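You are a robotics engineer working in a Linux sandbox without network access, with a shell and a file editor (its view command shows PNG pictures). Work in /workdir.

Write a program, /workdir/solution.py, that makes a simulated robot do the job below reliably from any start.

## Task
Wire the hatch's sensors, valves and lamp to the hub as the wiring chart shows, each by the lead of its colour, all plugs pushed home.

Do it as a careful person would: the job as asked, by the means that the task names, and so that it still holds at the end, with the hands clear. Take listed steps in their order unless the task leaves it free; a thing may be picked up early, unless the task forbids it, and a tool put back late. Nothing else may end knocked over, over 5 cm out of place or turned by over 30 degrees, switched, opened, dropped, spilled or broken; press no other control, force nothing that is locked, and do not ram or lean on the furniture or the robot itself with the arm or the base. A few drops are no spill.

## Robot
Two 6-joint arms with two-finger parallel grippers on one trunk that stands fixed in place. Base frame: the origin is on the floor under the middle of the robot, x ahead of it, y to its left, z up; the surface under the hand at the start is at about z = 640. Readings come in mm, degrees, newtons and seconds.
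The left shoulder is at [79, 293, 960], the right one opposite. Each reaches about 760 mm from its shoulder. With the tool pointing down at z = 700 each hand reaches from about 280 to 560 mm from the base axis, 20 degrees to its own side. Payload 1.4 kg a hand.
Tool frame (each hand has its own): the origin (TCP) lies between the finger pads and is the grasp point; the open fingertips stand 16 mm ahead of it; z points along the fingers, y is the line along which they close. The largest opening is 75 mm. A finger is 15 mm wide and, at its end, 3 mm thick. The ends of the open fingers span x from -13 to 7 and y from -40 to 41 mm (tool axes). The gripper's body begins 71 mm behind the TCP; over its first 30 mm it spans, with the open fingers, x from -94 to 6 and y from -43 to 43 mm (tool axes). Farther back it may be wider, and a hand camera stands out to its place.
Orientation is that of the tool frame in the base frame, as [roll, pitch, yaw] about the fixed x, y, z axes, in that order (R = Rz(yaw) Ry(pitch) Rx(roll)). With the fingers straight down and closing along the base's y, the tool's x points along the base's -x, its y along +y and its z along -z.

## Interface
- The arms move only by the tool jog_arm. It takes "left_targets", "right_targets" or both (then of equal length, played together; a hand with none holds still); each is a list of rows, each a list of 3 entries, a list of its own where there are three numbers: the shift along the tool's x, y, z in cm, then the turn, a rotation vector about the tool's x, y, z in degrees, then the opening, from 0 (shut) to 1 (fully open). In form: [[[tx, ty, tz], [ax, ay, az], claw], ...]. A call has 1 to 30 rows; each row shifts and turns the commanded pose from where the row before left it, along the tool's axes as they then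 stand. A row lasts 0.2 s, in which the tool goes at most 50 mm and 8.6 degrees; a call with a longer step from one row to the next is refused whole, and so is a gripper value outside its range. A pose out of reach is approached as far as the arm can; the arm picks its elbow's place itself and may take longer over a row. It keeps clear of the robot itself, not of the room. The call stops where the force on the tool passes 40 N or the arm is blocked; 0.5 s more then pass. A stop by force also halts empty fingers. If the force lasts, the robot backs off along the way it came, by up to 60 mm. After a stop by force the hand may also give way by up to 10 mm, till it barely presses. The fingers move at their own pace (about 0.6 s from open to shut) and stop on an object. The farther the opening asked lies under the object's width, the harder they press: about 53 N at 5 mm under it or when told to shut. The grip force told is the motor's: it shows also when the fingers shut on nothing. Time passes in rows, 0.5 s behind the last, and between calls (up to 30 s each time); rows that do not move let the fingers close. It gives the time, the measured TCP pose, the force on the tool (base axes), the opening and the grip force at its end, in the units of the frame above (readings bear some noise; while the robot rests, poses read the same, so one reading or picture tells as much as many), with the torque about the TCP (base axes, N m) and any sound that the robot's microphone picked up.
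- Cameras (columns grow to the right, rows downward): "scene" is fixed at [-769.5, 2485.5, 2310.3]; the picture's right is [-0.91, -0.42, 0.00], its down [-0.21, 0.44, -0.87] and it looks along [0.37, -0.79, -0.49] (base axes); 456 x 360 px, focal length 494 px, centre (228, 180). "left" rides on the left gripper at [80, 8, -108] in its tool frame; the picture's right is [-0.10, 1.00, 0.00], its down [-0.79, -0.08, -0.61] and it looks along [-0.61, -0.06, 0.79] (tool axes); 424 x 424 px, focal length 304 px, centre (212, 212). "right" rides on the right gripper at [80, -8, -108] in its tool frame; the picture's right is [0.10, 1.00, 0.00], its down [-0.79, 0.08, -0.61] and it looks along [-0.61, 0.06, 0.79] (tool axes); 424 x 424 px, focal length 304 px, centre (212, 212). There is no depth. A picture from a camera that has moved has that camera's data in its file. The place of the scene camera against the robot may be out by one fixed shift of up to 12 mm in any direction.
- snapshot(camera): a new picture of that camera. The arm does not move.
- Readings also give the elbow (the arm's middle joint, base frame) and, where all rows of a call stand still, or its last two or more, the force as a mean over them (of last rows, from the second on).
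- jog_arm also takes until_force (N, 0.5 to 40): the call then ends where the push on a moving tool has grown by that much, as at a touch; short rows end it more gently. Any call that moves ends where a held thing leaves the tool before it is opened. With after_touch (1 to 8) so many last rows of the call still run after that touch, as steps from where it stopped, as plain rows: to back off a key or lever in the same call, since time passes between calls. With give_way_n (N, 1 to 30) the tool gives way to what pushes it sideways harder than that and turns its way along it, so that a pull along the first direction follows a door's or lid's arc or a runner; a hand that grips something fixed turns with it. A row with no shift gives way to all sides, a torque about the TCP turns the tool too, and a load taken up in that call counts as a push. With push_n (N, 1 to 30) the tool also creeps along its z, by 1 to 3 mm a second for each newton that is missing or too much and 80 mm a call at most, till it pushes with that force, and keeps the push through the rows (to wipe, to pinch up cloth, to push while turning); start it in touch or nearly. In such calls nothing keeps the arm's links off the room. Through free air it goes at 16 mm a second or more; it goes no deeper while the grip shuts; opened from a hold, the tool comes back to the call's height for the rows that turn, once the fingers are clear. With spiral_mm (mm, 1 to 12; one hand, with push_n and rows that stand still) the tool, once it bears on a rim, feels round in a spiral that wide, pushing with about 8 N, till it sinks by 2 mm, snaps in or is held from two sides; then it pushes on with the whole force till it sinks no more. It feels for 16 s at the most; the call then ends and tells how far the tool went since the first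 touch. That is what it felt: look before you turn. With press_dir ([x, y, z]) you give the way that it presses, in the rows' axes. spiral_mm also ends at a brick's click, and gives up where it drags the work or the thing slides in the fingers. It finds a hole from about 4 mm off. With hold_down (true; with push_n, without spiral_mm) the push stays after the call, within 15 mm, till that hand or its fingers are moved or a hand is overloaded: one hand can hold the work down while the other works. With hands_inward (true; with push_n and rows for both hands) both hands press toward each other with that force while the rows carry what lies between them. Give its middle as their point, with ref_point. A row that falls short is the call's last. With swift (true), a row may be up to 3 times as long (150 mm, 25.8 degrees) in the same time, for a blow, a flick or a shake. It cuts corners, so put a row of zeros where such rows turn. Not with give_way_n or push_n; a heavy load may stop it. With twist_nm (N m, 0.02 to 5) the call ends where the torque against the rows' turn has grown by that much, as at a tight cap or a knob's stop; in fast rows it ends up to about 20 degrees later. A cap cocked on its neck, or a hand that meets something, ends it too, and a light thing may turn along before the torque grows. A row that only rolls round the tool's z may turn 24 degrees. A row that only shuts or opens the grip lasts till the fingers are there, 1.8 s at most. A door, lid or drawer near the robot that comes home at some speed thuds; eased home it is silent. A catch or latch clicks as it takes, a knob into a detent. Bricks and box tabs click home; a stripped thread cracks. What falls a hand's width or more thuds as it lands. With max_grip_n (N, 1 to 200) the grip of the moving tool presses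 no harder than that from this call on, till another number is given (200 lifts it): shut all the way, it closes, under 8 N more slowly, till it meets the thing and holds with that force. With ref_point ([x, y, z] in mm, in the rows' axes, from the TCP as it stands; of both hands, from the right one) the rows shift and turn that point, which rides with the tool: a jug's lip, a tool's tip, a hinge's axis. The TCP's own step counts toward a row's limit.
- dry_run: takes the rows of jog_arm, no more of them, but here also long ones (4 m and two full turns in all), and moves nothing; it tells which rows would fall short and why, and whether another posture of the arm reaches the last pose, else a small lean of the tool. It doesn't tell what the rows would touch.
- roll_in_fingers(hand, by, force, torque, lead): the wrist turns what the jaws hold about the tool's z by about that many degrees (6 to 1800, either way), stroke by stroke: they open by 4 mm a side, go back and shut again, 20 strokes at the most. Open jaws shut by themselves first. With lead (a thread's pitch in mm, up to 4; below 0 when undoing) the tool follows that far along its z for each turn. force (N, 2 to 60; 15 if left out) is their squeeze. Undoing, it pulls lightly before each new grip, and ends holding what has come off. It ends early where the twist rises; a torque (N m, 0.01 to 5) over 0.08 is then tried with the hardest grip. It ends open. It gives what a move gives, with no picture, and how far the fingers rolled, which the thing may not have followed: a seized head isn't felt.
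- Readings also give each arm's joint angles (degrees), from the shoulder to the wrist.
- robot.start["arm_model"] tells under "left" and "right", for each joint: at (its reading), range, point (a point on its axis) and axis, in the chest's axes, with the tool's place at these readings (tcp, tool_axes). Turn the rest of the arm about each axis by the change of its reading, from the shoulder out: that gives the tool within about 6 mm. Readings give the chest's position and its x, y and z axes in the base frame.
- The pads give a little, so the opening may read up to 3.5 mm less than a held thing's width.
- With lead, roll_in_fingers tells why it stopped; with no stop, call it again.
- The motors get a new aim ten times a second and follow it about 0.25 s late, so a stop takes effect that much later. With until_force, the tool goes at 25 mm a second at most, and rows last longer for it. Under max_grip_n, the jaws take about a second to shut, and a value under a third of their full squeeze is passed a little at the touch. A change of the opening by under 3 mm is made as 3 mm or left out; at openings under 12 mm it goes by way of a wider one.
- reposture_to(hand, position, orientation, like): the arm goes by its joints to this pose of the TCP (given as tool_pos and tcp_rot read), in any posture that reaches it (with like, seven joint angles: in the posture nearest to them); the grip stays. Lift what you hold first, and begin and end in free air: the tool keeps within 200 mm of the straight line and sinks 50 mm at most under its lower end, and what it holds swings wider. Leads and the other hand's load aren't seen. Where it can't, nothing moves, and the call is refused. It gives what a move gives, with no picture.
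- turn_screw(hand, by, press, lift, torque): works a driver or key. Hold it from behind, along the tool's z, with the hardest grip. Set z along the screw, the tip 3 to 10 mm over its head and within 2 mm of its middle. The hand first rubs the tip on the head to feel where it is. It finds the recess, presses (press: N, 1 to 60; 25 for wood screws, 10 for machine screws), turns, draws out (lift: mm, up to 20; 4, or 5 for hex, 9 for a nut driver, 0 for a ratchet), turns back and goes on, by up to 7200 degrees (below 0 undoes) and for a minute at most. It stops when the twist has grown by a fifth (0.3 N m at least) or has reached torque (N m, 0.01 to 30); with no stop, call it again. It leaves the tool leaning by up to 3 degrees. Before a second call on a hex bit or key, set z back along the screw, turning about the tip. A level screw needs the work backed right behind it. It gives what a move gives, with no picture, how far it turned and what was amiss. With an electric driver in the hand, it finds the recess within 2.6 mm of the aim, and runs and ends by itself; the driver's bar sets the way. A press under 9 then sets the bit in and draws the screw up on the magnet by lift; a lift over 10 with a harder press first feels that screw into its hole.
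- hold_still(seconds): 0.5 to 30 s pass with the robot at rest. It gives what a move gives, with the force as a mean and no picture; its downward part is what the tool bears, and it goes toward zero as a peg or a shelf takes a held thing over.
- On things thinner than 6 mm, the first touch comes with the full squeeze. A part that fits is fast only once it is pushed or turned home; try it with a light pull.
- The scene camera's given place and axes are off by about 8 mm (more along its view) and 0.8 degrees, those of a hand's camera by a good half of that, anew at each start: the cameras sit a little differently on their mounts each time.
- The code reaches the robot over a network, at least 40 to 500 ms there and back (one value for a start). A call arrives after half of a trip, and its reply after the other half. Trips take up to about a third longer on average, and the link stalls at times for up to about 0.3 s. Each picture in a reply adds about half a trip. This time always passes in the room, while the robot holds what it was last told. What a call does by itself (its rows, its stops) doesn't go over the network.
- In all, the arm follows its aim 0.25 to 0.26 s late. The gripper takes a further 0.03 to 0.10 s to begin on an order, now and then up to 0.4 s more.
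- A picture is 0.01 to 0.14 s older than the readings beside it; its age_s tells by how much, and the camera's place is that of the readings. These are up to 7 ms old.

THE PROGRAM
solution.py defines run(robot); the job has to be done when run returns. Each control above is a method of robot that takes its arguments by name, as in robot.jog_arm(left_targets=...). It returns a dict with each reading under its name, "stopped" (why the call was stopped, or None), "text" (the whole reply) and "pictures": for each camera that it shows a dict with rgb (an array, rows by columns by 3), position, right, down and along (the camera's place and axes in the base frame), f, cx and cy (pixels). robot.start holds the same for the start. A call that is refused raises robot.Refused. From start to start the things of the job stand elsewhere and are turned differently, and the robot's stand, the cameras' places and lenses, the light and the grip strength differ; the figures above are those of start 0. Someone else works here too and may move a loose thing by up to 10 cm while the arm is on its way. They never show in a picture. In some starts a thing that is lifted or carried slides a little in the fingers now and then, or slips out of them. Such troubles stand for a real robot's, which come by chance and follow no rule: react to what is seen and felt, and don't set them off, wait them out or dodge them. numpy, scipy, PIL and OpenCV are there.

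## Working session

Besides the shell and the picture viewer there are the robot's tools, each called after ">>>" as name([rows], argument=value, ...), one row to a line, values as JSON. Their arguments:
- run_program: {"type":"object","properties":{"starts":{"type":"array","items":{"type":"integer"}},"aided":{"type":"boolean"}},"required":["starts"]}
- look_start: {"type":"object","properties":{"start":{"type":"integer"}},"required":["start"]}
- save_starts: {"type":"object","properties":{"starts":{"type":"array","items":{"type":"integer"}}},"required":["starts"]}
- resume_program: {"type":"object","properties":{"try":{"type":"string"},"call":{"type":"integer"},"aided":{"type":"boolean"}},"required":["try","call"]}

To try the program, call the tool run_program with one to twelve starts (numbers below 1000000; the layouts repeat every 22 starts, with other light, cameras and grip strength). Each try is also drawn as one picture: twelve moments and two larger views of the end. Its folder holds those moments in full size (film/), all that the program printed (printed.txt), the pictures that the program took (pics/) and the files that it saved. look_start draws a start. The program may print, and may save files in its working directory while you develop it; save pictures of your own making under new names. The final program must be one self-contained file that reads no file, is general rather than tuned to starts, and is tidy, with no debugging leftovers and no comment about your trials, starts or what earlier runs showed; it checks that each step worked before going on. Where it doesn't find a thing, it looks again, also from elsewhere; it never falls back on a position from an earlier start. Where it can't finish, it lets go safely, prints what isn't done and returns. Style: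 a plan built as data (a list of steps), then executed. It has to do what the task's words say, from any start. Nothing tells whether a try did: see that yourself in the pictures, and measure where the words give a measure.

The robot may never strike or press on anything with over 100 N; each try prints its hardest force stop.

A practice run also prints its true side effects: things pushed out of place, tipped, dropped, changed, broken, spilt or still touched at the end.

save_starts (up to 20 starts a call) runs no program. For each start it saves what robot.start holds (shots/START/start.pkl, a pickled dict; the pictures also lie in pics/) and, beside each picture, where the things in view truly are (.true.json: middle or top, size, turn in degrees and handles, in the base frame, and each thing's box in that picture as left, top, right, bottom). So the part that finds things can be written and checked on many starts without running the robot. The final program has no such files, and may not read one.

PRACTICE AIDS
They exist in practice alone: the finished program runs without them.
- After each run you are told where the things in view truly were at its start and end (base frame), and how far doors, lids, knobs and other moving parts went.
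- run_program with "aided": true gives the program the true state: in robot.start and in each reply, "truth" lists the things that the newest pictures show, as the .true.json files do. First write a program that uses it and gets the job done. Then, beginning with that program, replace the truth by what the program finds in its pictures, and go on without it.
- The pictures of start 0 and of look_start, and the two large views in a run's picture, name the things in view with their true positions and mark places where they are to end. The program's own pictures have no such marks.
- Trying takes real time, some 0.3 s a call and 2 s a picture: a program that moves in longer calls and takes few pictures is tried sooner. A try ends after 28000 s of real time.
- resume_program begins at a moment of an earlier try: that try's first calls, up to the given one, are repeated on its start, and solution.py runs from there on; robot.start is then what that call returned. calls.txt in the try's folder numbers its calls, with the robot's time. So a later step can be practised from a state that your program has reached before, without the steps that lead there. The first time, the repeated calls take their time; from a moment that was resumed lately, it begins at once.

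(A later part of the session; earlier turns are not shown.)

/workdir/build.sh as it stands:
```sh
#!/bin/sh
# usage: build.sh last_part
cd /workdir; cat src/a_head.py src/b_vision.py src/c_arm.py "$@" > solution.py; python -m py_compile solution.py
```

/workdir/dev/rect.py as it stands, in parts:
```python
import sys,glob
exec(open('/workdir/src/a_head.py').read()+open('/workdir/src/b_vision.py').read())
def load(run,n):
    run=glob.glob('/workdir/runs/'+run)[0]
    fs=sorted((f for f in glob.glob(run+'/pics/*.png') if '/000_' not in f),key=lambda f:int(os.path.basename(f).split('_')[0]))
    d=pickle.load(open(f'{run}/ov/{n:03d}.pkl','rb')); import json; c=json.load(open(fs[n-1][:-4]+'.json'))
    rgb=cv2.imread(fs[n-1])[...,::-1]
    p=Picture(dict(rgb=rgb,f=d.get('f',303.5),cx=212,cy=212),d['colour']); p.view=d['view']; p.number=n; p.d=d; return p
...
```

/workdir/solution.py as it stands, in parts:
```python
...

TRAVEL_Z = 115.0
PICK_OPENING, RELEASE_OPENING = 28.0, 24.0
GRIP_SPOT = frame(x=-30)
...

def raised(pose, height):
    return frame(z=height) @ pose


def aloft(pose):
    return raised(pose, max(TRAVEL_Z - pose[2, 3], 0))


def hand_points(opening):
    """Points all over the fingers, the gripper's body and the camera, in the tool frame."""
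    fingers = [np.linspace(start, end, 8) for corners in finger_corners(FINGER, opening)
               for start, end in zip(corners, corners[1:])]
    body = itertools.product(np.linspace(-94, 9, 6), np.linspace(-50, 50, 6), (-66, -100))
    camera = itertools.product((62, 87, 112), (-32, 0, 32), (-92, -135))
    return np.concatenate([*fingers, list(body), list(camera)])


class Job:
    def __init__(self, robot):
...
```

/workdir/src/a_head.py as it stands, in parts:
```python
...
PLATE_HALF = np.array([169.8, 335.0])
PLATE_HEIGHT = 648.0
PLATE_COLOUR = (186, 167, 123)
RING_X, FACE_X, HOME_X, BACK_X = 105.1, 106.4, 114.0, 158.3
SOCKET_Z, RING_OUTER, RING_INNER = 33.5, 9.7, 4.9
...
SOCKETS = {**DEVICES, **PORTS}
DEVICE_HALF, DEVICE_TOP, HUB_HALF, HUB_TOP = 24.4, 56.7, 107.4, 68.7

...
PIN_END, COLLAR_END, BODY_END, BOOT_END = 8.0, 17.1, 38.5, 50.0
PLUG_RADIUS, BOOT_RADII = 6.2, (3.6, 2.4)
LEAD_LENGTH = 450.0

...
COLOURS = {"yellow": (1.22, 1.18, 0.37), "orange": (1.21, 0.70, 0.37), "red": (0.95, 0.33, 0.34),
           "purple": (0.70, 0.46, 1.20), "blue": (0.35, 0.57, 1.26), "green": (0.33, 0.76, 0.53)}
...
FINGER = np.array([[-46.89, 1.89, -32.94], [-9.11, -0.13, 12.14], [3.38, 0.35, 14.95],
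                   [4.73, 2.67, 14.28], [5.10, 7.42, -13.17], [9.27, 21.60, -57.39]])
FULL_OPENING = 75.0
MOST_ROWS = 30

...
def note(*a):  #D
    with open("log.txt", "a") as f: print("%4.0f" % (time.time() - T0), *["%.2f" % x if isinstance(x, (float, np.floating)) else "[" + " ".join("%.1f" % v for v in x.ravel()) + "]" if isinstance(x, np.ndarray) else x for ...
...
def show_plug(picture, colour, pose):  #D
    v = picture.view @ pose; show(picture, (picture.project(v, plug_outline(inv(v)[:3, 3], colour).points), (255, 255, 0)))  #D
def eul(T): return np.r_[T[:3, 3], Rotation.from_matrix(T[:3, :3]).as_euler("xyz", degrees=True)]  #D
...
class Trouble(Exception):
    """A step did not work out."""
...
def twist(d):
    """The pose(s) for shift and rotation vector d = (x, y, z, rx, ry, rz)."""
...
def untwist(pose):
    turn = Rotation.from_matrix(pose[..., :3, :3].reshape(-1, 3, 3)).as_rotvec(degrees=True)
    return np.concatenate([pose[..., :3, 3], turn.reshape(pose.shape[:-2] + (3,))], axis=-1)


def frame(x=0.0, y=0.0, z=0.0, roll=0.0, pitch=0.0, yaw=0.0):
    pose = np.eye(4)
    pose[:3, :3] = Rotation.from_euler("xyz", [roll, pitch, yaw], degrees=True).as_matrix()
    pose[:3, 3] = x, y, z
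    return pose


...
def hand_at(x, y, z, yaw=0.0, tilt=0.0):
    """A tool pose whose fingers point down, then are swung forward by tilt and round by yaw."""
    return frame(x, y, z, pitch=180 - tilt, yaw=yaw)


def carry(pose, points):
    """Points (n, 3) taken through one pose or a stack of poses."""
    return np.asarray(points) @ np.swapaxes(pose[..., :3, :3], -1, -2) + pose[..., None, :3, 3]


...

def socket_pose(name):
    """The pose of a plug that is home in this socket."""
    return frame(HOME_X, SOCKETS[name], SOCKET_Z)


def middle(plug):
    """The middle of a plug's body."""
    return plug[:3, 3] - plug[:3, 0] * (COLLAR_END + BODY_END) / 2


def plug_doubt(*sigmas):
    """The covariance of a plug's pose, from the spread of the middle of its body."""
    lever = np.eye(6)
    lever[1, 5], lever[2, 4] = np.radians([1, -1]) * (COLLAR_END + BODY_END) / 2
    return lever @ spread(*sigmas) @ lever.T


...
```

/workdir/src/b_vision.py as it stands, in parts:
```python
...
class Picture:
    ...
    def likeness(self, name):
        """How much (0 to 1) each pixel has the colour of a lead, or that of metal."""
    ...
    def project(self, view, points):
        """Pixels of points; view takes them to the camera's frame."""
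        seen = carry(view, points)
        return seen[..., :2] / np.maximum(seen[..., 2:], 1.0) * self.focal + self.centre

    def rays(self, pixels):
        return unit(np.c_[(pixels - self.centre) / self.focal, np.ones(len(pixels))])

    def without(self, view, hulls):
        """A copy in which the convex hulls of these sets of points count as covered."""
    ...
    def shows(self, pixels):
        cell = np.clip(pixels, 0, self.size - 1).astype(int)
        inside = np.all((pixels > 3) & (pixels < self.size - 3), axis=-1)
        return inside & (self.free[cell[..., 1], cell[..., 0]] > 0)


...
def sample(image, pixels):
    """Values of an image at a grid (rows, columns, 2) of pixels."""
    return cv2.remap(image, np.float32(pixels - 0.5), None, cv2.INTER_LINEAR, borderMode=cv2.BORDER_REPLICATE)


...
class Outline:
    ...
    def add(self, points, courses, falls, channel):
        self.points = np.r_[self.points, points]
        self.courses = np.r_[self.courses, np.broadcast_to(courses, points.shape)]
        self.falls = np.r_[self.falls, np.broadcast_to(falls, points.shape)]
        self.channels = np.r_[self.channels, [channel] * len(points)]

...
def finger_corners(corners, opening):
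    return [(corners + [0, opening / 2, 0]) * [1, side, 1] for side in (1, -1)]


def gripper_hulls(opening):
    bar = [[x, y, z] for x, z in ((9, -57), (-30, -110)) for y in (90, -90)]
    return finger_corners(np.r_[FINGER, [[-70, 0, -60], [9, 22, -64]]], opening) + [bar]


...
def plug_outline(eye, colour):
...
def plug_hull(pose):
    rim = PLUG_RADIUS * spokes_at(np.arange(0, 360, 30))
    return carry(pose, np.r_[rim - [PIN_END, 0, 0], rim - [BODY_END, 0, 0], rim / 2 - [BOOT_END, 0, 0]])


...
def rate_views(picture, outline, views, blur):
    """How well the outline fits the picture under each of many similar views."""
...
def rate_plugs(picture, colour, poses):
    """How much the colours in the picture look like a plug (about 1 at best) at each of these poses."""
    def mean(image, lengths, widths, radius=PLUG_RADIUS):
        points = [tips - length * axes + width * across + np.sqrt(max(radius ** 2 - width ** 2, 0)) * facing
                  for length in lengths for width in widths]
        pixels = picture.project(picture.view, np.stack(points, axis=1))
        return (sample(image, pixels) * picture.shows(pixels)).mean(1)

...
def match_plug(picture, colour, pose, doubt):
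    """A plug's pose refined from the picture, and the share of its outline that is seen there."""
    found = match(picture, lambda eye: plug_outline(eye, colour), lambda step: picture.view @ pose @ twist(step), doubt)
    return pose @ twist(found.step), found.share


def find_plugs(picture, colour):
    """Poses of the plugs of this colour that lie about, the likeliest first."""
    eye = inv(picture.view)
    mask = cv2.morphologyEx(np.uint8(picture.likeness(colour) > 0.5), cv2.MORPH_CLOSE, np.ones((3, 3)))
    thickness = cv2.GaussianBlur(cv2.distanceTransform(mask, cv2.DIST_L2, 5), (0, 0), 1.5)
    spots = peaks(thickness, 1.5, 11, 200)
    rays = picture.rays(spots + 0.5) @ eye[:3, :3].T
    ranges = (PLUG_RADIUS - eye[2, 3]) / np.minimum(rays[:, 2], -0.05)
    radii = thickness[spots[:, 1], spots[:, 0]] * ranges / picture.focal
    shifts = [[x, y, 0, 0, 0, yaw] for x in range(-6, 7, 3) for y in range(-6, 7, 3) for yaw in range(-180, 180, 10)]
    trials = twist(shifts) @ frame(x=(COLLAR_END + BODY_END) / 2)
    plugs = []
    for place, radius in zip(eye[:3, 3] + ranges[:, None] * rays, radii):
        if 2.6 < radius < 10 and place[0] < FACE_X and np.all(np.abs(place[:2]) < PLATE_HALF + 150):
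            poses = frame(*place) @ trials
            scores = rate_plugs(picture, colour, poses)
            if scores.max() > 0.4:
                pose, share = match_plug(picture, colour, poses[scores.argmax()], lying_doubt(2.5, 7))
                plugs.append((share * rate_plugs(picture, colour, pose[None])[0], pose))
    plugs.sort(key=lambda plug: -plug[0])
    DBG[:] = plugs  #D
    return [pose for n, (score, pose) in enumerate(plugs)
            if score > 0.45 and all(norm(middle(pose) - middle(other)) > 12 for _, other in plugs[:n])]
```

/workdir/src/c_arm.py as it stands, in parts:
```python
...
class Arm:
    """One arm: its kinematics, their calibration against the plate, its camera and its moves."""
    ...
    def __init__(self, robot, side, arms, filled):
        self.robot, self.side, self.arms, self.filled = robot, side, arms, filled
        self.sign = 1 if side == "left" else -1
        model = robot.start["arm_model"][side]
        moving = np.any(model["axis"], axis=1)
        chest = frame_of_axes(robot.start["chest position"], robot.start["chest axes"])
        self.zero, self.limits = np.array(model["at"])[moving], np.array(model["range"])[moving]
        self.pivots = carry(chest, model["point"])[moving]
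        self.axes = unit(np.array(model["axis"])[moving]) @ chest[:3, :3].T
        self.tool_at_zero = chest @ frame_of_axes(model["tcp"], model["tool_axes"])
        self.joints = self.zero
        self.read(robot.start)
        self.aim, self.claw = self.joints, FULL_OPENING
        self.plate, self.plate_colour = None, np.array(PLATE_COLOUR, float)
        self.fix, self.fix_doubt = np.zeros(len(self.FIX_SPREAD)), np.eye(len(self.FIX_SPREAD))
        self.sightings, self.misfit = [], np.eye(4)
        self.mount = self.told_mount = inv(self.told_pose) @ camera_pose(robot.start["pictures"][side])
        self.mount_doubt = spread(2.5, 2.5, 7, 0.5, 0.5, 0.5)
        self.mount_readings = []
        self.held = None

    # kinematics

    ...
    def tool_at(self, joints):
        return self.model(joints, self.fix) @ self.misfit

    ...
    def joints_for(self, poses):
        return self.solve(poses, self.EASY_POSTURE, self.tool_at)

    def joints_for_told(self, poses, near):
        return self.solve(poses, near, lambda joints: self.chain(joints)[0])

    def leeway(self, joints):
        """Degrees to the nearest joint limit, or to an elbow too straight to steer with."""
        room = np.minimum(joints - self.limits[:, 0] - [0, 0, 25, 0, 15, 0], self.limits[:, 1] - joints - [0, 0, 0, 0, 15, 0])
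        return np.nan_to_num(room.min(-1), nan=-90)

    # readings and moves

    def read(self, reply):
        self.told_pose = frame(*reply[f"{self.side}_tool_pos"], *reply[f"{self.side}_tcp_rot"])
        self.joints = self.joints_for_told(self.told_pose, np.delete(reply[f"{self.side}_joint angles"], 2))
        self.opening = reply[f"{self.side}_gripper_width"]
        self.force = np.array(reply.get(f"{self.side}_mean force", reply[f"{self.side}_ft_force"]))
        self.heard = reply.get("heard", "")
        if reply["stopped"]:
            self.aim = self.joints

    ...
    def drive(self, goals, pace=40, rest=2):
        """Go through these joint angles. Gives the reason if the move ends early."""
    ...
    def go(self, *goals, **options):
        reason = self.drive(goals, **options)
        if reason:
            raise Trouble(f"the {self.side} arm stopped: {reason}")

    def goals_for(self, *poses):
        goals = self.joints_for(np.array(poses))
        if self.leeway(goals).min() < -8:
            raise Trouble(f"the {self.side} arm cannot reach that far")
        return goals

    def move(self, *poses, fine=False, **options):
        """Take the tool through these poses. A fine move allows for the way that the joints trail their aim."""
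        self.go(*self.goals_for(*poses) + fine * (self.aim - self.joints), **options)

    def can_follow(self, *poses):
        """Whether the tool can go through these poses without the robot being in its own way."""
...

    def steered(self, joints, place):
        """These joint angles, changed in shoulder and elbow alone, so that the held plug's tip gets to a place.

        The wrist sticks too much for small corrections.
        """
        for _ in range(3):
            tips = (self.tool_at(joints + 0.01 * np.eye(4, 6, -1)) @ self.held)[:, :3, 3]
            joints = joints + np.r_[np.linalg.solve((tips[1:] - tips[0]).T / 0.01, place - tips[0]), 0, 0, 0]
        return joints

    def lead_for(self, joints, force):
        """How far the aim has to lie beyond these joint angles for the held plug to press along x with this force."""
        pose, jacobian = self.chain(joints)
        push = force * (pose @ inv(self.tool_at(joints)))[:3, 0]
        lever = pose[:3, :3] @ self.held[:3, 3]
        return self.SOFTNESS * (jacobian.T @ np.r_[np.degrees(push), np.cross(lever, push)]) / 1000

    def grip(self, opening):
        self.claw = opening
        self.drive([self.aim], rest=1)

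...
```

```bash
cd /workdir && cp -r src src_010 && python - <<'E'
s=open('src/c_arm.py').read()
s=s.replace("""        self.held = None

    # kinematics""","""        # A gripped plug's pose in the tool frame: as planned, as found when it was gripped, and as last seen.
        self.planned = self.gripped = self.held = None

    # kinematics""")
s=s.replace("""        self.force = np.array(reply.get(f"{self.side}_mean force", reply[f"{self.side}_ft_force"]))
        self.heard = reply.get("heard", "")
""","""        self.force = np.array(reply.get(f"{self.side}_mean force", reply[f"{self.side}_ft_force"]))  #D
        self.heard_snap = "snap" in str(reply.get("heard"))
""")
open('src/c_arm.py','w').write(s)
s=open('src/b_vision.py').read()
s=s.replace("""    ranges = (PLUG_RADIUS - eye[2, 3]) / np.minimum(rays[:, 2], -0.05)
""","""    ranges = np.zeros(len(rays))
    for _ in range(3):
        heights = ground(eye[:3, 3] + ranges[:, None] * rays) + PLUG_RADIUS
        ranges = (heights - eye[2, 3]) / np.minimum(rays[:, 2], -0.05)
""")
s+='''

def find_in_socket(picture, colour, socket):
    """The pose of the plug of this colour that sticks in a socket, however deep; or None."""
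    poses = socket_pose(socket) @ twist(np.outer(np.arange(-10, 3, 0.5), [1, 0, 0, 0, 0, 0]))
    outline = plug_outline(inv(picture.view @ poses[-1])[:3, 3], colour)
    scores = rate_views(picture, outline, picture.view @ poses, 1.2) / len(outline.points) + rate_plugs(picture, colour, poses)
    show_plug(picture, colour, poses[scores.argmax()]); note("SEATED", socket, poses[scores.argmax(), :1, 3] - HOME_X, scores.max() / 2)  #D
    return poses[scores.argmax()] if scores.max() > 1 else None


class CableMap:
    """Where on the plate each colour was last seen."""

    CELL = 2.0
    CELLS = np.dstack(np.meshgrid(np.arange(-PLATE_HALF[0], FACE_X, CELL), np.arange(-PLATE_HALF[1], PLATE_HALF[1], CELL),
                                  CABLE_RADIUS))

    def __init__(self):
        self.layers = {colour: np.zeros(self.CELLS.shape[:2], np.float32) for colour in COLOURS}

    def update(self, picture):
        pixels = picture.project(picture.view, self.CELLS)
        shown = picture.shows(pixels) & (norm(carry(picture.view, self.CELLS), axis=2) < 420)
        for colour, layer in self.layers.items():
            layer[shown] = sample(picture.likeness(colour), pixels)[shown]

    def clutter(self, colour, plugs, margin=0):
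        """How many square millimetres of other leads lie where the fingers close on each of these plugs."""
        width = PICK_OPENING / 2 + 3 + margin
        points = [[x, y, 0] for x in np.arange(-6 - margin, 7 + margin, self.CELL) for y in np.arange(-width, width + 1, self.CELL)]
        cells = (carry(plugs @ GRIP_SPOT, points)[..., :2] + PLATE_HALF) / self.CELL + 0.5
        return self.CELL ** 2 * sample(sum(self.layers.values()) - self.layers[colour], cells).sum(1)
'''
open('src/b_vision.py','w').write(s)
s=open('src/a_head.py').read()
s=s.replace("PLATE_HEIGHT = 648.0","PLATE_HEIGHT, PLATE_THICKNESS = 648.0, 8.0").replace("LEAD_LENGTH = 450.0","CABLE_LENGTH, CABLE_RADIUS = 450.0, 2.0")
s=s.replace("FULL_OPENING = 75.0","FULL_OPENING, PICK_OPENING = 75.0, 26.0")
s=s.replace('''def socket_pose(name):''','''def ground(points):
    """The height of the plate, or of the bench round it, under these points."""
    return -PLATE_THICKNESS * np.any(np.abs(points[..., :2]) > PLATE_HALF, axis=-1)


def socket_pose(name):''')
s+='''

def raised(pose, height):
    return frame(z=height) @ pose


def aloft(hand):
    return raised(hand, max(TRAVEL_Z - hand[2, 3], 0))


GRIP_SPOT = frame(x=-30)
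# The tool's pose against the grip spot: leaning back for plugging in, upright for only shifting a plug.
LEANING, UPRIGHT = hand_at(-5, 0, 9.7, tilt=30), hand_at(-3.3, 0, 9.5)


def hand_for(plug, hold=LEANING, turn=0):
    return plug @ GRIP_SPOT @ frame(yaw=turn) @ hold
'''
s=s.replace("MOST_ROWS = 30","TRAVEL_Z = 115.0\nMOST_ROWS = 30")
open('src/a_head.py','w').write(s)
E
cat > src/d_job.py <<'E'


# ---------------------------------------------------------------- the job

Grasp = namedtuple("Grasp", "cost arm plug hold turn")

# How far a plug's tip is from home when it bears on the socket's ring, when it has entered, and when it is seated.
ON_RING, ENTERED, SEATED = -9.3, -8.3, -2.5
# Square millimetres of another lead between the fingers that would get caught.
CROWDED = 10


def hand_points():
    """Points all over the fingers, the gripper's body and the camera, in the tool frame."""
    fingers = [np.linspace(start, end, 8) for corners in finger_corners(FINGER, PICK_OPENING)
               for start, end in zip(corners, corners[1:])]
    body = itertools.product(np.linspace(-94, 9, 6), np.linspace(-50, 50, 6), (-66, -100))
    camera = itertools.product((62, 87, 112), (-32, 0, 32), (-92, -135))
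    return np.concatenate([*fingers, list(body), list(camera)])


class Job:
    """What is known of the leads and sockets, and the steps that work on them."""

    HAND_POINTS = hand_points()
    PLACES = np.array([frame(x, y, PLUG_RADIUS, yaw=yaw) @ inv(GRIP_SPOT) for x in range(-126, 20, 18)
                       for y in range(-280, 281, 20) for yaw in (-75, -50, -25, 0, 25, 50, 75)])

    def __init__(self, robot):
        self.loose = {colour: [] for colour in COLOURS}
        self.filled, self.seated = {}, set()
        self.cables = CableMap()
        self.arms = []
        self.arms += [Arm(robot, side, self.arms, self.filled) for side in ("left", "right")]

    # getting about

    def park(self, arm):
        place = hand_at(300, arm.sign * 420, 900)
        if norm((arm.told_pose - place)[:3, 3]) > 40:
            arm.go(*arm.goals_for(aloft(arm.pose)), arm.joints_for_told(place, arm.EASY_POSTURE), rest=0)

    def make_room(self, arm):
        for other in self.arms:
            if other is not arm:
                self.park(other)

    def is_clear(self, hand):
        """Whether a hand in this pose, and on its way down to it, keeps off the devices and their plugs."""
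        x, y, z = carry(hand, self.HAND_POINTS).T
        top = np.select([np.abs(y) < HUB_HALF + 5, y > 0, x < FACE_X + 12], [HUB_TOP, DEVICE_TOP, DEVICE_TOP], LAMP_TOP)
        touching = (x > BACK_X + 15) | (x > FACE_X - 3) & (np.abs(y) < 315) & (z < top + 4)
        for name in self.filled:
            touching |= (x > HOME_X - BOOT_END - 3) & (np.abs(y - SOCKETS[name]) < 8) & (z < SOCKET_Z + 9)
        return not touching.any()

    def visit(self, hand):
        """Take whichever arm gets there best to this pose. Gives that arm, or None."""
        for arm in sorted(self.arms, key=lambda arm: -np.nan_to_num(arm.joints_for(hand)[2])):
            if arm.room_at(hand) > -8:
                self.make_room(arm)
                if arm.can_follow(aloft(arm.pose), aloft(hand), hand):
                    arm.move(aloft(arm.pose), aloft(hand), hand)
                    return arm
        return None

    # looking about

    def look(self, arm, **options):
        """Take a picture, and bring the map of cables and the list of loose plugs up to date."""
        picture = arm.look(**options)
        self.cables.update(picture.without(inv(arm.mount), gripper_hulls(arm.opening)))
        for colour, known in self.loose.items():
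            taken = [plug_hull(socket_pose(name)) for name in self.sockets_with(colour)]
            seen = find_plugs(picture.without(picture.view, taken), colour) if len(taken) < 2 else []
            for plug in seen: show_plug(picture, colour, plug)  #D
            unseen = [plug for plug in known if all(norm(middle(plug) - middle(other)) > 160 for other in seen)]
            self.loose[colour] = (seen + unseen)[:2 - len(taken)]
        return picture

    def sockets_with(self, colour):
        return [name for name in self.filled if self.filled[name] == colour]

    def forget(self, colour, plug):
        self.loose[colour] = [other for other in self.loose[colour] if other is not plug]

    def survey(self, arm):
        """Calibrate an arm from a few views of the plate."""
        self.look(arm, at_fingers=True)
        y = np.clip(carry(arm.pose @ inv(arm.told_pose), [[400, arm.sign * 230, 800]])[0, 1], -280, 280)
        for pose, claw in ((hand_at(-70, y, 200, 0, -15), FULL_OPENING), (hand_at(-80, y, 130, 0, -15), 40)):
            arm.claw = claw
            arm.move(pose)
            self.look(arm, at_fingers=True)
        arm.claw = PICK_OPENING
        for pose in (hand_at(0, y, 100, -25 * np.sign(y), 30), hand_at(0, y, 80, 25 * np.sign(y), 20)):
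            arm.move(pose)
            arm.look()
        note("fix", arm.fix * arm.FIX_SPREAD)  #D
        self.park(arm)

    def search(self, colour, near):
        """Look over the plate, beginning near this y, till the loose plugs of this colour have shown."""
        views = [hand_at(-50, y, 200, 0, -10) for y in sorted((-200, 0, 200), key=lambda y: abs(y - near))]
        views += [hand_at(x, y, 130, yaw, tilt) for x, yaw, tilt in ((40, 20, 0), (-70, -20, -20))
                  for y in sorted(range(-300, 301, 120), key=lambda y: abs(y - near))]
        for view in views:
            if len(self.loose[colour] + self.sockets_with(colour)) == 2:
                break
            arm = self.visit(view)
            if arm:
                self.look(arm)
        if not self.loose[colour]:
            raise Trouble(f"no loose {colour} plug is to be seen")

    def inspect(self):
        """Look along the row of sockets. Only the plugs that are seen to be home go on counting as seated."""
        self.seated.clear()
        for y in (220, 50, -50, -220):
            arm = self.visit(hand_at(30, y, 140, 0, 15))
            if arm:
                picture = arm.look()
                for socket in [name for name in self.filled if abs(SOCKETS[name] - y) < 66]:
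                    plug = find_in_socket(picture, self.filled[socket], socket)
                    if plug is not None and plug[0, 3] > HOME_X + SEATED:
                        self.seated.add(socket)

    # choosing

    def grasps(self, arm, plug, hold):
        """The ways in which this arm can take a plug, the best first. The fingers turn one that lies askew."""
        turns = range(-30, 31, 5)
        hands = np.array([hand_for(plug, hold, turn) for turn in turns])
        rooms = arm.room_at(np.array([hands, raised(hands, 100)])).min(0)
        grasps = [Grasp(turn ** 2 / 30 + max(10 - room, 0), arm, plug, hold, turn)
                  for turn, hand, room in zip(turns, hands, rooms) if room > 2 and self.is_clear(hand)]
        return sorted(grasps, key=lambda grasp: grasp.cost)

    def can_do(self, grasp, place):
        """Whether the arm can take the plug like this and bring it to that place."""
        hand, end = hand_for(grasp.plug, grasp.hold, grasp.turn), hand_for(place, grasp.hold)
        self.make_room(grasp.arm)
        return grasp.arm.can_follow(aloft(grasp.arm.pose), aloft(hand), hand, aloft(hand), aloft(end), end)

    def choose_direct(self, plug, socket):
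        """The best grasp by which a plug gets straight to its socket, or None."""
        options = []
        for arm in self.arms:
            room = arm.room_at(hand_for(socket_pose(socket)))
            if room > 5:
                options += [(grasp.cost + max(20 - room, 0), grasp) for grasp in self.grasps(arm, plug, LEANING)]
        options.sort(key=lambda option: option[0])
        return next((grasp for _, grasp in options if self.can_do(grasp, socket_pose(socket))), None)

    def rank_places(self, colour, plug, socket):
        """Places to lay a plug down, with their costs: near, free, within the lead's reach and handy for the socket."""
        way = untwist(inv(plug) @ self.PLACES)
        costs = norm(way[:, :2], axis=1) / 10 + np.abs(way[:, 5]) / 10 + self.cables.clutter(colour, self.PLACES) / 2
        costs += self.cables.clutter(colour, self.PLACES, margin=14) / 20
        for name in self.sockets_with(colour):
            span = carry(self.PLACES, [[-BOOT_END, 0, 0]])[:, 0] - carry(socket_pose(name), [[-BOOT_END, 0, 0]])
            costs += 3 * np.maximum(norm(span, axis=1) - 0.85 * CABLE_LENGTH, 0)
        best = np.argsort(costs)[:500]
        takers = [arm for arm in self.arms if arm.room_at(hand_for(socket_pose(socket))) > 5]
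        if not takers:
            raise Trouble(f"no hand reaches {socket}")
        rooms = np.max([arm.room_at(hand_for(self.PLACES[best])) for arm in takers], axis=0)
        costs = costs[best] + 3 * np.maximum(25 - rooms, 0)
        return self.PLACES[best[np.argsort(costs)[:100]]], np.sort(costs)[:100]

    def choose_relay(self, colour, plug, socket):
        """A grasp for a plug, and a place from where an arm can then take it to its socket."""
        places, costs = self.rank_places(colour, plug, socket)
        options = []
        for arm, hold in itertools.product(self.arms, (LEANING, UPRIGHT, frame(yaw=180) @ UPRIGHT)):
            for grasp in self.grasps(arm, plug, hold)[:5:2]:
                reached = np.flatnonzero(arm.room_at(hand_for(places, hold)) > 3)[:5]
                options += [(grasp.cost + costs[n], grasp, places[n]) for n in reached
                            if self.is_clear(hand_for(places[n], hold)) and self.is_clear(hand_for(places[n]))]
        for _, grasp, place in sorted(options, key=lambda option: option[0]):
            if self.can_do(grasp, place):
                return grasp, place
        self.forget(colour, plug)
        raise Trouble(f"no hand can get at the {colour} plug")

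    # handling a plug

    def approach(self, colour, grasp):
        """Go over a plug and look again. Gives the grasp as it is now, or None if the plug has moved."""
        arm, hand = grasp.arm, hand_for(grasp.plug, grasp.hold, grasp.turn)
        arm.claw = PICK_OPENING
        arm.move(aloft(arm.pose), aloft(hand), raised(hand, 50))
        self.forget(colour, grasp.plug)
        self.look(arm)
        there = [plug for plug in self.loose[colour] if np.abs(untwist(inv(grasp.plug) @ plug)).max() < 8]
        return grasp._replace(plug=there[0]) if there else None

    def take(self, colour, grasp):
        """Lower the fingers round a plug, steering by the camera, and grip it."""
        arm, plug = grasp.arm, grasp.plug
        self.forget(colour, plug)
        for height, pace in ((14, 20), (0, 8)):
            shift = np.clip(((plug - grasp.plug) @ GRIP_SPOT)[:3, 3], [-9, -9, -1], [9, 9, 1])
            arm.move(frame(*shift) @ raised(hand_for(grasp.plug, grasp.hold, grasp.turn), height), fine=True, pace=pace)
            picture = arm.look()
            plug, share = match_plug(picture, colour, plug, plug_doubt(0.8, 1.2, 0.8, 0.01, 0.3, 2))
            show_plug(picture, colour, plug); note("plug", eul(plug), share, "hand", eul(inv(plug @ GRIP_SPOT) @ arm.pose @ inv(grasp.hold)))  #D
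            if share < 0.45:
                raise Trouble(f"the {colour} plug is not between the fingers")
        spot = grasp.hold @ inv(arm.pose) @ plug @ GRIP_SPOT
        arm.grip(0)
        if not GRIPPED_OPENINGS[0] < arm.opening < GRIPPED_OPENINGS[1]:
            raise Trouble(f"the fingers did not close on the {colour} plug alone")
        arm.planned = inv(GRIP_SPOT @ grasp.hold)
        arm.gripped = arm.held = arm.planned @ frame(spot[0, 3], 0, spot[2, 3])

    def let_go(self, arm):
        arm.grip(PICK_OPENING)
        arm.planned = arm.gripped = arm.held = None
        arm.move(raised(arm.pose, 55), pace=15)

    def put_down(self, arm, place):
        hand = place @ inv(arm.planned)
        arm.move(aloft(arm.pose), aloft(hand), raised(hand, 15), pace=30)
        arm.move(raised(hand, 2), fine=True, pace=8)
        self.let_go(arm)
        self.look(arm)

    def draw_aside(self, colour, grasp):
        """Take a plug with the fingertips alone, above the cables next to it, and move it away from them."""
        shifts = np.array([[x, side * y, 0, 0, 0, 0] for x in (0, -15) for y in (14, 22, 32) for side in (1, -1)])
        places = grasp.plug @ GRIP_SPOT @ frame(yaw=grasp.turn) @ inv(GRIP_SPOT) @ twist(shifts)
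        costs = sum(self.cables.clutter(colour, places, margin) for margin in (0, 6)) + norm(shifts, axis=1) / 2
        costs += [500 * (not self.is_clear(hand_for(place, grasp.hold)) or ground(middle(place)) < 0) for place in places]
        note("NOTE aside", shifts[costs.argmin(), :2], costs.min())  #D
        arm, hold = grasp.arm, raised(grasp.hold, 1.6 * CABLE_RADIUS)
        self.take(colour, grasp._replace(hold=hold))
        end = hand_for(places[costs.argmin()], hold)
        arm.move(raised(arm.pose, 6), raised(end, 6), raised(end, 1), fine=True, pace=8)
        self.let_go(arm)
        self.look(arm)

    def check_held(self, arm, colour, strained=False):
        """Look how the plug sits in the fingers. Gives its pose."""
        picture = arm.look(strained=strained)
        if arm.opening < GRIPPED_OPENINGS[0]:
            raise Trouble(f"the {colour} plug slipped out of the fingers")
        plug, share = match_plug(picture, colour, arm.pose @ arm.gripped, plug_doubt(0.7, 0.5, 0.5, 0.01, 0.6, 0.6))
        slid, slid_share = match_plug(picture, colour, arm.pose @ arm.gripped, plug_doubt(2.5, 0.4, 2.5, 0.01, 6, 1))
        note("held", eul(GRIP_SPOT @ LEANING @ inv(arm.pose) @ plug), share, "wide", eul(inv(plug) @ slid), slid_share)  #D
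        if slid_share > share + 0.15:
            plug, share, arm.gripped = slid, slid_share, inv(arm.pose) @ slid
            note("SLID", untwist(inv(arm.planned @ GRIP_SPOT) @ arm.gripped @ GRIP_SPOT)[[0, 2, 4]])  #D
        show_plug(picture, colour, plug)  #D
        arm.held = inv(arm.pose) @ plug
        shift = np.abs(untwist(inv(arm.planned @ GRIP_SPOT) @ arm.held @ GRIP_SPOT))
        if not strained and (share < 0.4 or np.any(shift > [7, 2, 4, 5, 8, 5])):
            raise Trouble(f"the {colour} plug has shifted in the fingers")
        return plug

    def line_up(self, arm, colour, home):
        """Bring the held plug's tip to the socket's mouth. Gives how far the joints trail their aim there."""
        def trail_now():
            return (arm.aim - arm.joints) * [1, 1, 1, 0, 0, 0]

        for _ in range(4):
            final = arm.goals_for(home @ frame(x=-6) @ inv(arm.held))[0]
            far = norm((arm.pose @ arm.held - home)[1:3, 3]) > 15
            way = arm.goals_for(aloft(arm.pose), aloft(home @ frame(x=-60) @ inv(arm.held))) if far else []
            arm.go(*way, arm.steered(final, home @ frame(x=-40)), pace=30, rest=0)
            arm.go(arm.steered(final, home @ frame(x=-29)), pace=4)
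            trail = trail_now()
            for gap in (20, 13, None):
                miss = untwist(inv(home) @ self.check_held(arm, colour))
                note("miss", miss)  #D
                trail = 0.35 * trail + 0.65 * trail_now()
                entering = arm.tool_at(arm.steered(arm.joints, home @ frame(x=-6))) @ arm.held
                if norm(untwist(inv(home) @ entering)[4:]) > 3:
                    break
                if gap:
                    arm.go(arm.steered(arm.joints, home @ frame(x=-gap)) + trail, pace=3)
                elif norm(miss[1:3]) < 3:
                    return trail
        raise Trouble(f"the {colour} plug does not line up with its socket")

    def push_in(self, arm, colour, home):
        """Enter the held plug gently, then push it harder and harder till it snaps. False if it does not go in."""
        trail, start = self.line_up(arm, colour, home), arm.joints

        def pressing(depth, force, drop=0.0):
            joints = arm.steered(start, home @ frame(depth, 0, -drop)) + trail
            return joints + arm.lead_for(joints, force)

        arm.go(pressing(-6, 0), pace=3, rest=0)
        arm.go(pressing(-6, 7.5), pace=10)
        depth = self.check_held(arm, colour, strained=True)[0, 3] - HOME_X
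        note("ENTRY", untwist(inv(home) @ arm.pose @ arm.held))  #D
        if depth > ENTERED:
            for aim, force in ((-2, 18), (0, 20), (2, 20.8)):
                stopped = arm.drive([pressing(aim, force, 0.6)], pace=12, rest=3)
                note("PUSH", "snap" * arm.heard_snap, arm.force)  #D
                if stopped or arm.heard_snap:
                    break
            snapped = arm.heard_snap
            arm.go(arm.joints, pace=25)
            if snapped or arm.heard_snap:
                return True
            depth = self.check_held(arm, colour, strained=True)[0, 3] - HOME_X
            note("AFTER", untwist(inv(home) @ arm.pose @ arm.held))  #D
            if depth > SEATED:
                return True
        # The camera judges the plug's distance poorly; where it met the ring tells that better.
        sight = (inv(arm.held) @ arm.mount)[:3, 3]
        arm.go(pressing(-6, 0), pace=25, rest=0)
        arm.go(pressing(-18, 0), pace=5, rest=0)
        arm.gripped = arm.held = arm.held @ frame(*sight / sight[0] * np.clip(ON_RING - depth, -2.5, 4))
        return False

    def insert(self, arm, colour, socket):
        if not any(self.push_in(arm, colour, socket_pose(socket)) for _ in range(4)):
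            raise Trouble(f"the {colour} plug does not go into {socket}")
        self.filled[socket] = colour
        self.let_go(arm)

    def check_seat(self, colour, socket):
        """Look closely at a plug in its socket. One that is not home is drawn out and pushed in anew."""
        above = raised(hand_for(socket_pose(socket)), 55)
        near = [arm for arm in self.arms if np.abs(untwist(inv(above) @ arm.pose)).max() < 7]
        arm = near[0] if near else self.visit(above)
        if arm is None:
            raise Trouble(f"no hand reaches {socket}")
        plug = find_in_socket(self.look(arm), colour, socket)
        if plug is None:
            del self.filled[socket]
        elif plug[0, 3] > HOME_X + SEATED:
            self.seated.add(socket)
        else:
            note("NOTE reseat")  #D
            self.take(colour, Grasp(0, arm, plug, LEANING, 0))
            del self.filled[socket]
            arm.move(frame(x=-12) @ arm.pose, fine=True, pace=4)
            self.insert(arm, colour, socket)

    def recover(self, colour, socket):
        """Get the hands empty and up, after something has gone wrong."""
        for arm in self.arms:
            if arm.held is not None and arm.opening > GRIPPED_OPENINGS[0]:
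                if (arm.pose @ arm.held)[0, 3] > FACE_X - 15:
                    arm.move(frame(x=-25) @ arm.pose, pace=10)
                for place in self.rank_places(colour, arm.pose @ arm.held, socket)[0]:
                    hand = place @ inv(arm.planned)
                    if self.is_clear(hand) and arm.can_follow(aloft(arm.pose), aloft(hand), hand):
                        self.put_down(arm, place)
                        break
            if arm.claw == 0:
                self.let_go(arm)

    def fetch(self, colour, socket, side, wary):
        """Bring the lead's end on this side (1 for left, -1 for right) one move nearer to being plugged in."""
        self.search(colour, 200 * side)
        plug = max(self.loose[colour], key=lambda plug: side * plug[1, 3])
        grasp, place = self.choose_direct(plug, socket), None
        if grasp is None:
            grasp, place = self.choose_relay(colour, plug, socket)
        note("CHOSE" if place is None else "RELAY", colour, socket, grasp.arm.side, eul(plug), "turn", grasp.turn, *([] if place is None else [grasp.hold is LEANING, eul(place)]))  #D
        grasp = self.approach(colour, grasp)
        if grasp is None:
            return
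        if self.cables.clutter(colour, grasp.plug[None])[0] > 0.5: note("NOTE clutter", self.cables.clutter(colour, grasp.plug[None]))  #D
        if wary and self.cables.clutter(colour, grasp.plug[None])[0] > CROWDED:
            self.draw_aside(colour, grasp)
            return
        self.take(colour, grasp)
        if place is None:
            self.insert(grasp.arm, colour, socket)
        else:
            self.put_down(grasp.arm, place)

    def plug_in(self, colour, socket, side):
        for attempt in range(14):
            if socket in self.seated:
                return
            try:
                self.recover(colour, socket)
                if socket in self.filled:
                    self.check_seat(colour, socket)
                else:
                    self.fetch(colour, socket, side, wary=attempt % 5 < 4)
            except Trouble as trouble:
                note("TROUBLE", trouble)  #D
        self.recover(colour, socket)
E
python - <<'E'
s=open('/workdir/src/c_arm.py').read()
s=s.replace("so that the held plug's tip gets to a place.","so that the held plug's tip gets to a pose's place.").replace("def steered(self, joints, place):","def steered(self, joints, pose):").replace("place - tips[0])","pose[:3, 3] - tips[0])")
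s=s.replace("""    # readings and moves
""","""    def room_at(self, poses):
        return self.leeway(self.joints_for(poses))

    # readings and moves
""")
open('/workdir/src/c_arm.py','w').write(s)
s=open('/workdir/src/a_head.py').read()
s=s.replace("DEVICE_HALF, DEVICE_TOP, HUB_HALF, HUB_TOP = 24.4, 56.7, 107.4, 68.7","DEVICE_HALF, DEVICE_TOP, HUB_HALF, HUB_TOP, LAMP_TOP = 24.4, 56.7, 107.4, 68.7, 86.0").replace("TRAVEL_Z = 115.0","GRIPPED_OPENINGS = (8.5, 13.0)\nTRAVEL_Z = 115.0")
open('/workdir/src/a_head.py','w').write(s)
E
cat > src/e_run.py <<'E'


def run(robot):
    job = Job(robot)
    chart = [("door sensor", "yellow", "hub port 2"), ("rack sensor", "green", "hub port 4"), ("gate sensor", "orange", "hub port 1"),
             ("bolt valve", "blue", "hub port 6"), ("gate valve", "purple", "hub port 3"), ("signal lamp", "red", "hub port 5")]
    try:  #D
        for arm in job.arms:
            job.survey(arm)
        for view in (hand_at(-40, 0, 390, 0, 49), hand_at(-70, 60, 400, -10, 47)):
            for arm in job.arms: arm.claw = FULL_OPENING
            arm = job.visit(view)
            note("CHART", arm and arm.look().number)
        for colour in COLOURS:
            job.search(colour, 0)
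        chart.sort(key=lambda row: -np.mean([middle(plug)[0] for plug in job.loose[row[1]]]))
        plan = []
        for device, colour, port in chart:
            side = np.sign(SOCKETS[device])
            plan += [(job.plug_in, colour, device, side), (job.plug_in, colour, port, -side)]
        for step, *arguments in plan + [(job.inspect,)] + plan + [(job.park, arm) for arm in job.arms]:
            step(*arguments)
    except Exception:  #D
        note(traceback.format_exc())  #D
    print(len(job.seated), "plugged")
E
./build.sh src/d_job.py src/e_run.py; cat > dev/fake.py <<'E'
import pickle,sys,os
os.makedirs('/tmp/fk',exist_ok=True); os.chdir('/tmp/fk')
exec(open('/workdir/solution.py').read())
chart = [("door sensor", "yellow", "hub port 2"), ("rack sensor", "green", "hub port 4"), ("gate sensor", "orange", "hub port 1"), ("bolt valve", "blue", "hub port 6"), ("gate valve", "purple", "hub port 3"), ("signal lamp", "red", "hub port 5")]
for s in sys.argv[1:]:
    class R:
        start=pickle.load(open(f'/workdir/shots/{s}/start.pkl','rb'))
        class Refused(Exception): pass
        def snapshot(s,camera): return {'pictures':s.start['pictures']}
        def jog_arm(s,**k): return s.start
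        def dry_run(s,**k): return {'text':''}
    j=Job(R())
    for a in j.arms: j.look(a,at_fingers=True)
    o=[]
    for d,c,p in chart:
        for sock,side in((d,np.sign(SOCKETS[d])),(p,-np.sign(SOCKETS[d]))):
            P=[q for q in j.loose[c] if q[1,3]*side>0]
            if not P: o.append(f'{c}?'); continue
            if j.choose_direct(P[0],sock) is None:
                t=time.time()
                try: g,pl=j.choose_relay(c,P[0],sock); o.append('%s>%s %s %s t%d %s>%s %.1fs'%(c,sock[-6:],g.arm.side[0],'L' if g.hold is LEANING else 'U' if g.hold is UPRIGHT else 'F',g.turn,eul(P[0])[[0,1,5]].round().astype(int),eul(pl)[[0,1,5]].round().astype(int),time.time()-t))
                except Trouble as e: o.append(str(e).upper())
    print(s,*o,sep=' | ')
cv2.imwrite('/workdir/dev/v.png',cv2.resize((sum(l[...,None]*np.array(COLOURS[c])*PLATE_COLOUR for c,l in j.cables.layers.items())).transpose(1,0,2)[::-1,::-1,::-1].clip(0,255).astype(np.uint8),None,fx=2,fy=2))
E
python dev/fake.py 0 2 3 4 6 7 10 13 14 15 16 17 18 19
```

```text
0 | green? | green? | blue>port 6 l U t0 [-73 306  91]>[-100  289   75] 0.4s | red?
2 | green? | green?
3 | green? | red?
4 | yellow? | green? | green? | blue? | red?
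6 | orange? | purple?
7 | yellow>port 2 r U t0 [ -36 -305  -90]>[ -10 -209  -75] 0.5s | green? | orange>port 1 r L t0 [  36 -305  -90]>[   8 -209  -75] 0.6s
10 | blue>port 6 l U t0 [-72 305  90]>[-82 249  75] 0.4s
13 | green? | green? | red?
14 | green? | green? | red?
15 | green? | red?
16 | green? | blue? | red?
17 | green? | green? | red?
18 | green? | blue>port 6 l U t0 [-73 306  90]>[-82 269  75] 0.5s
19
```

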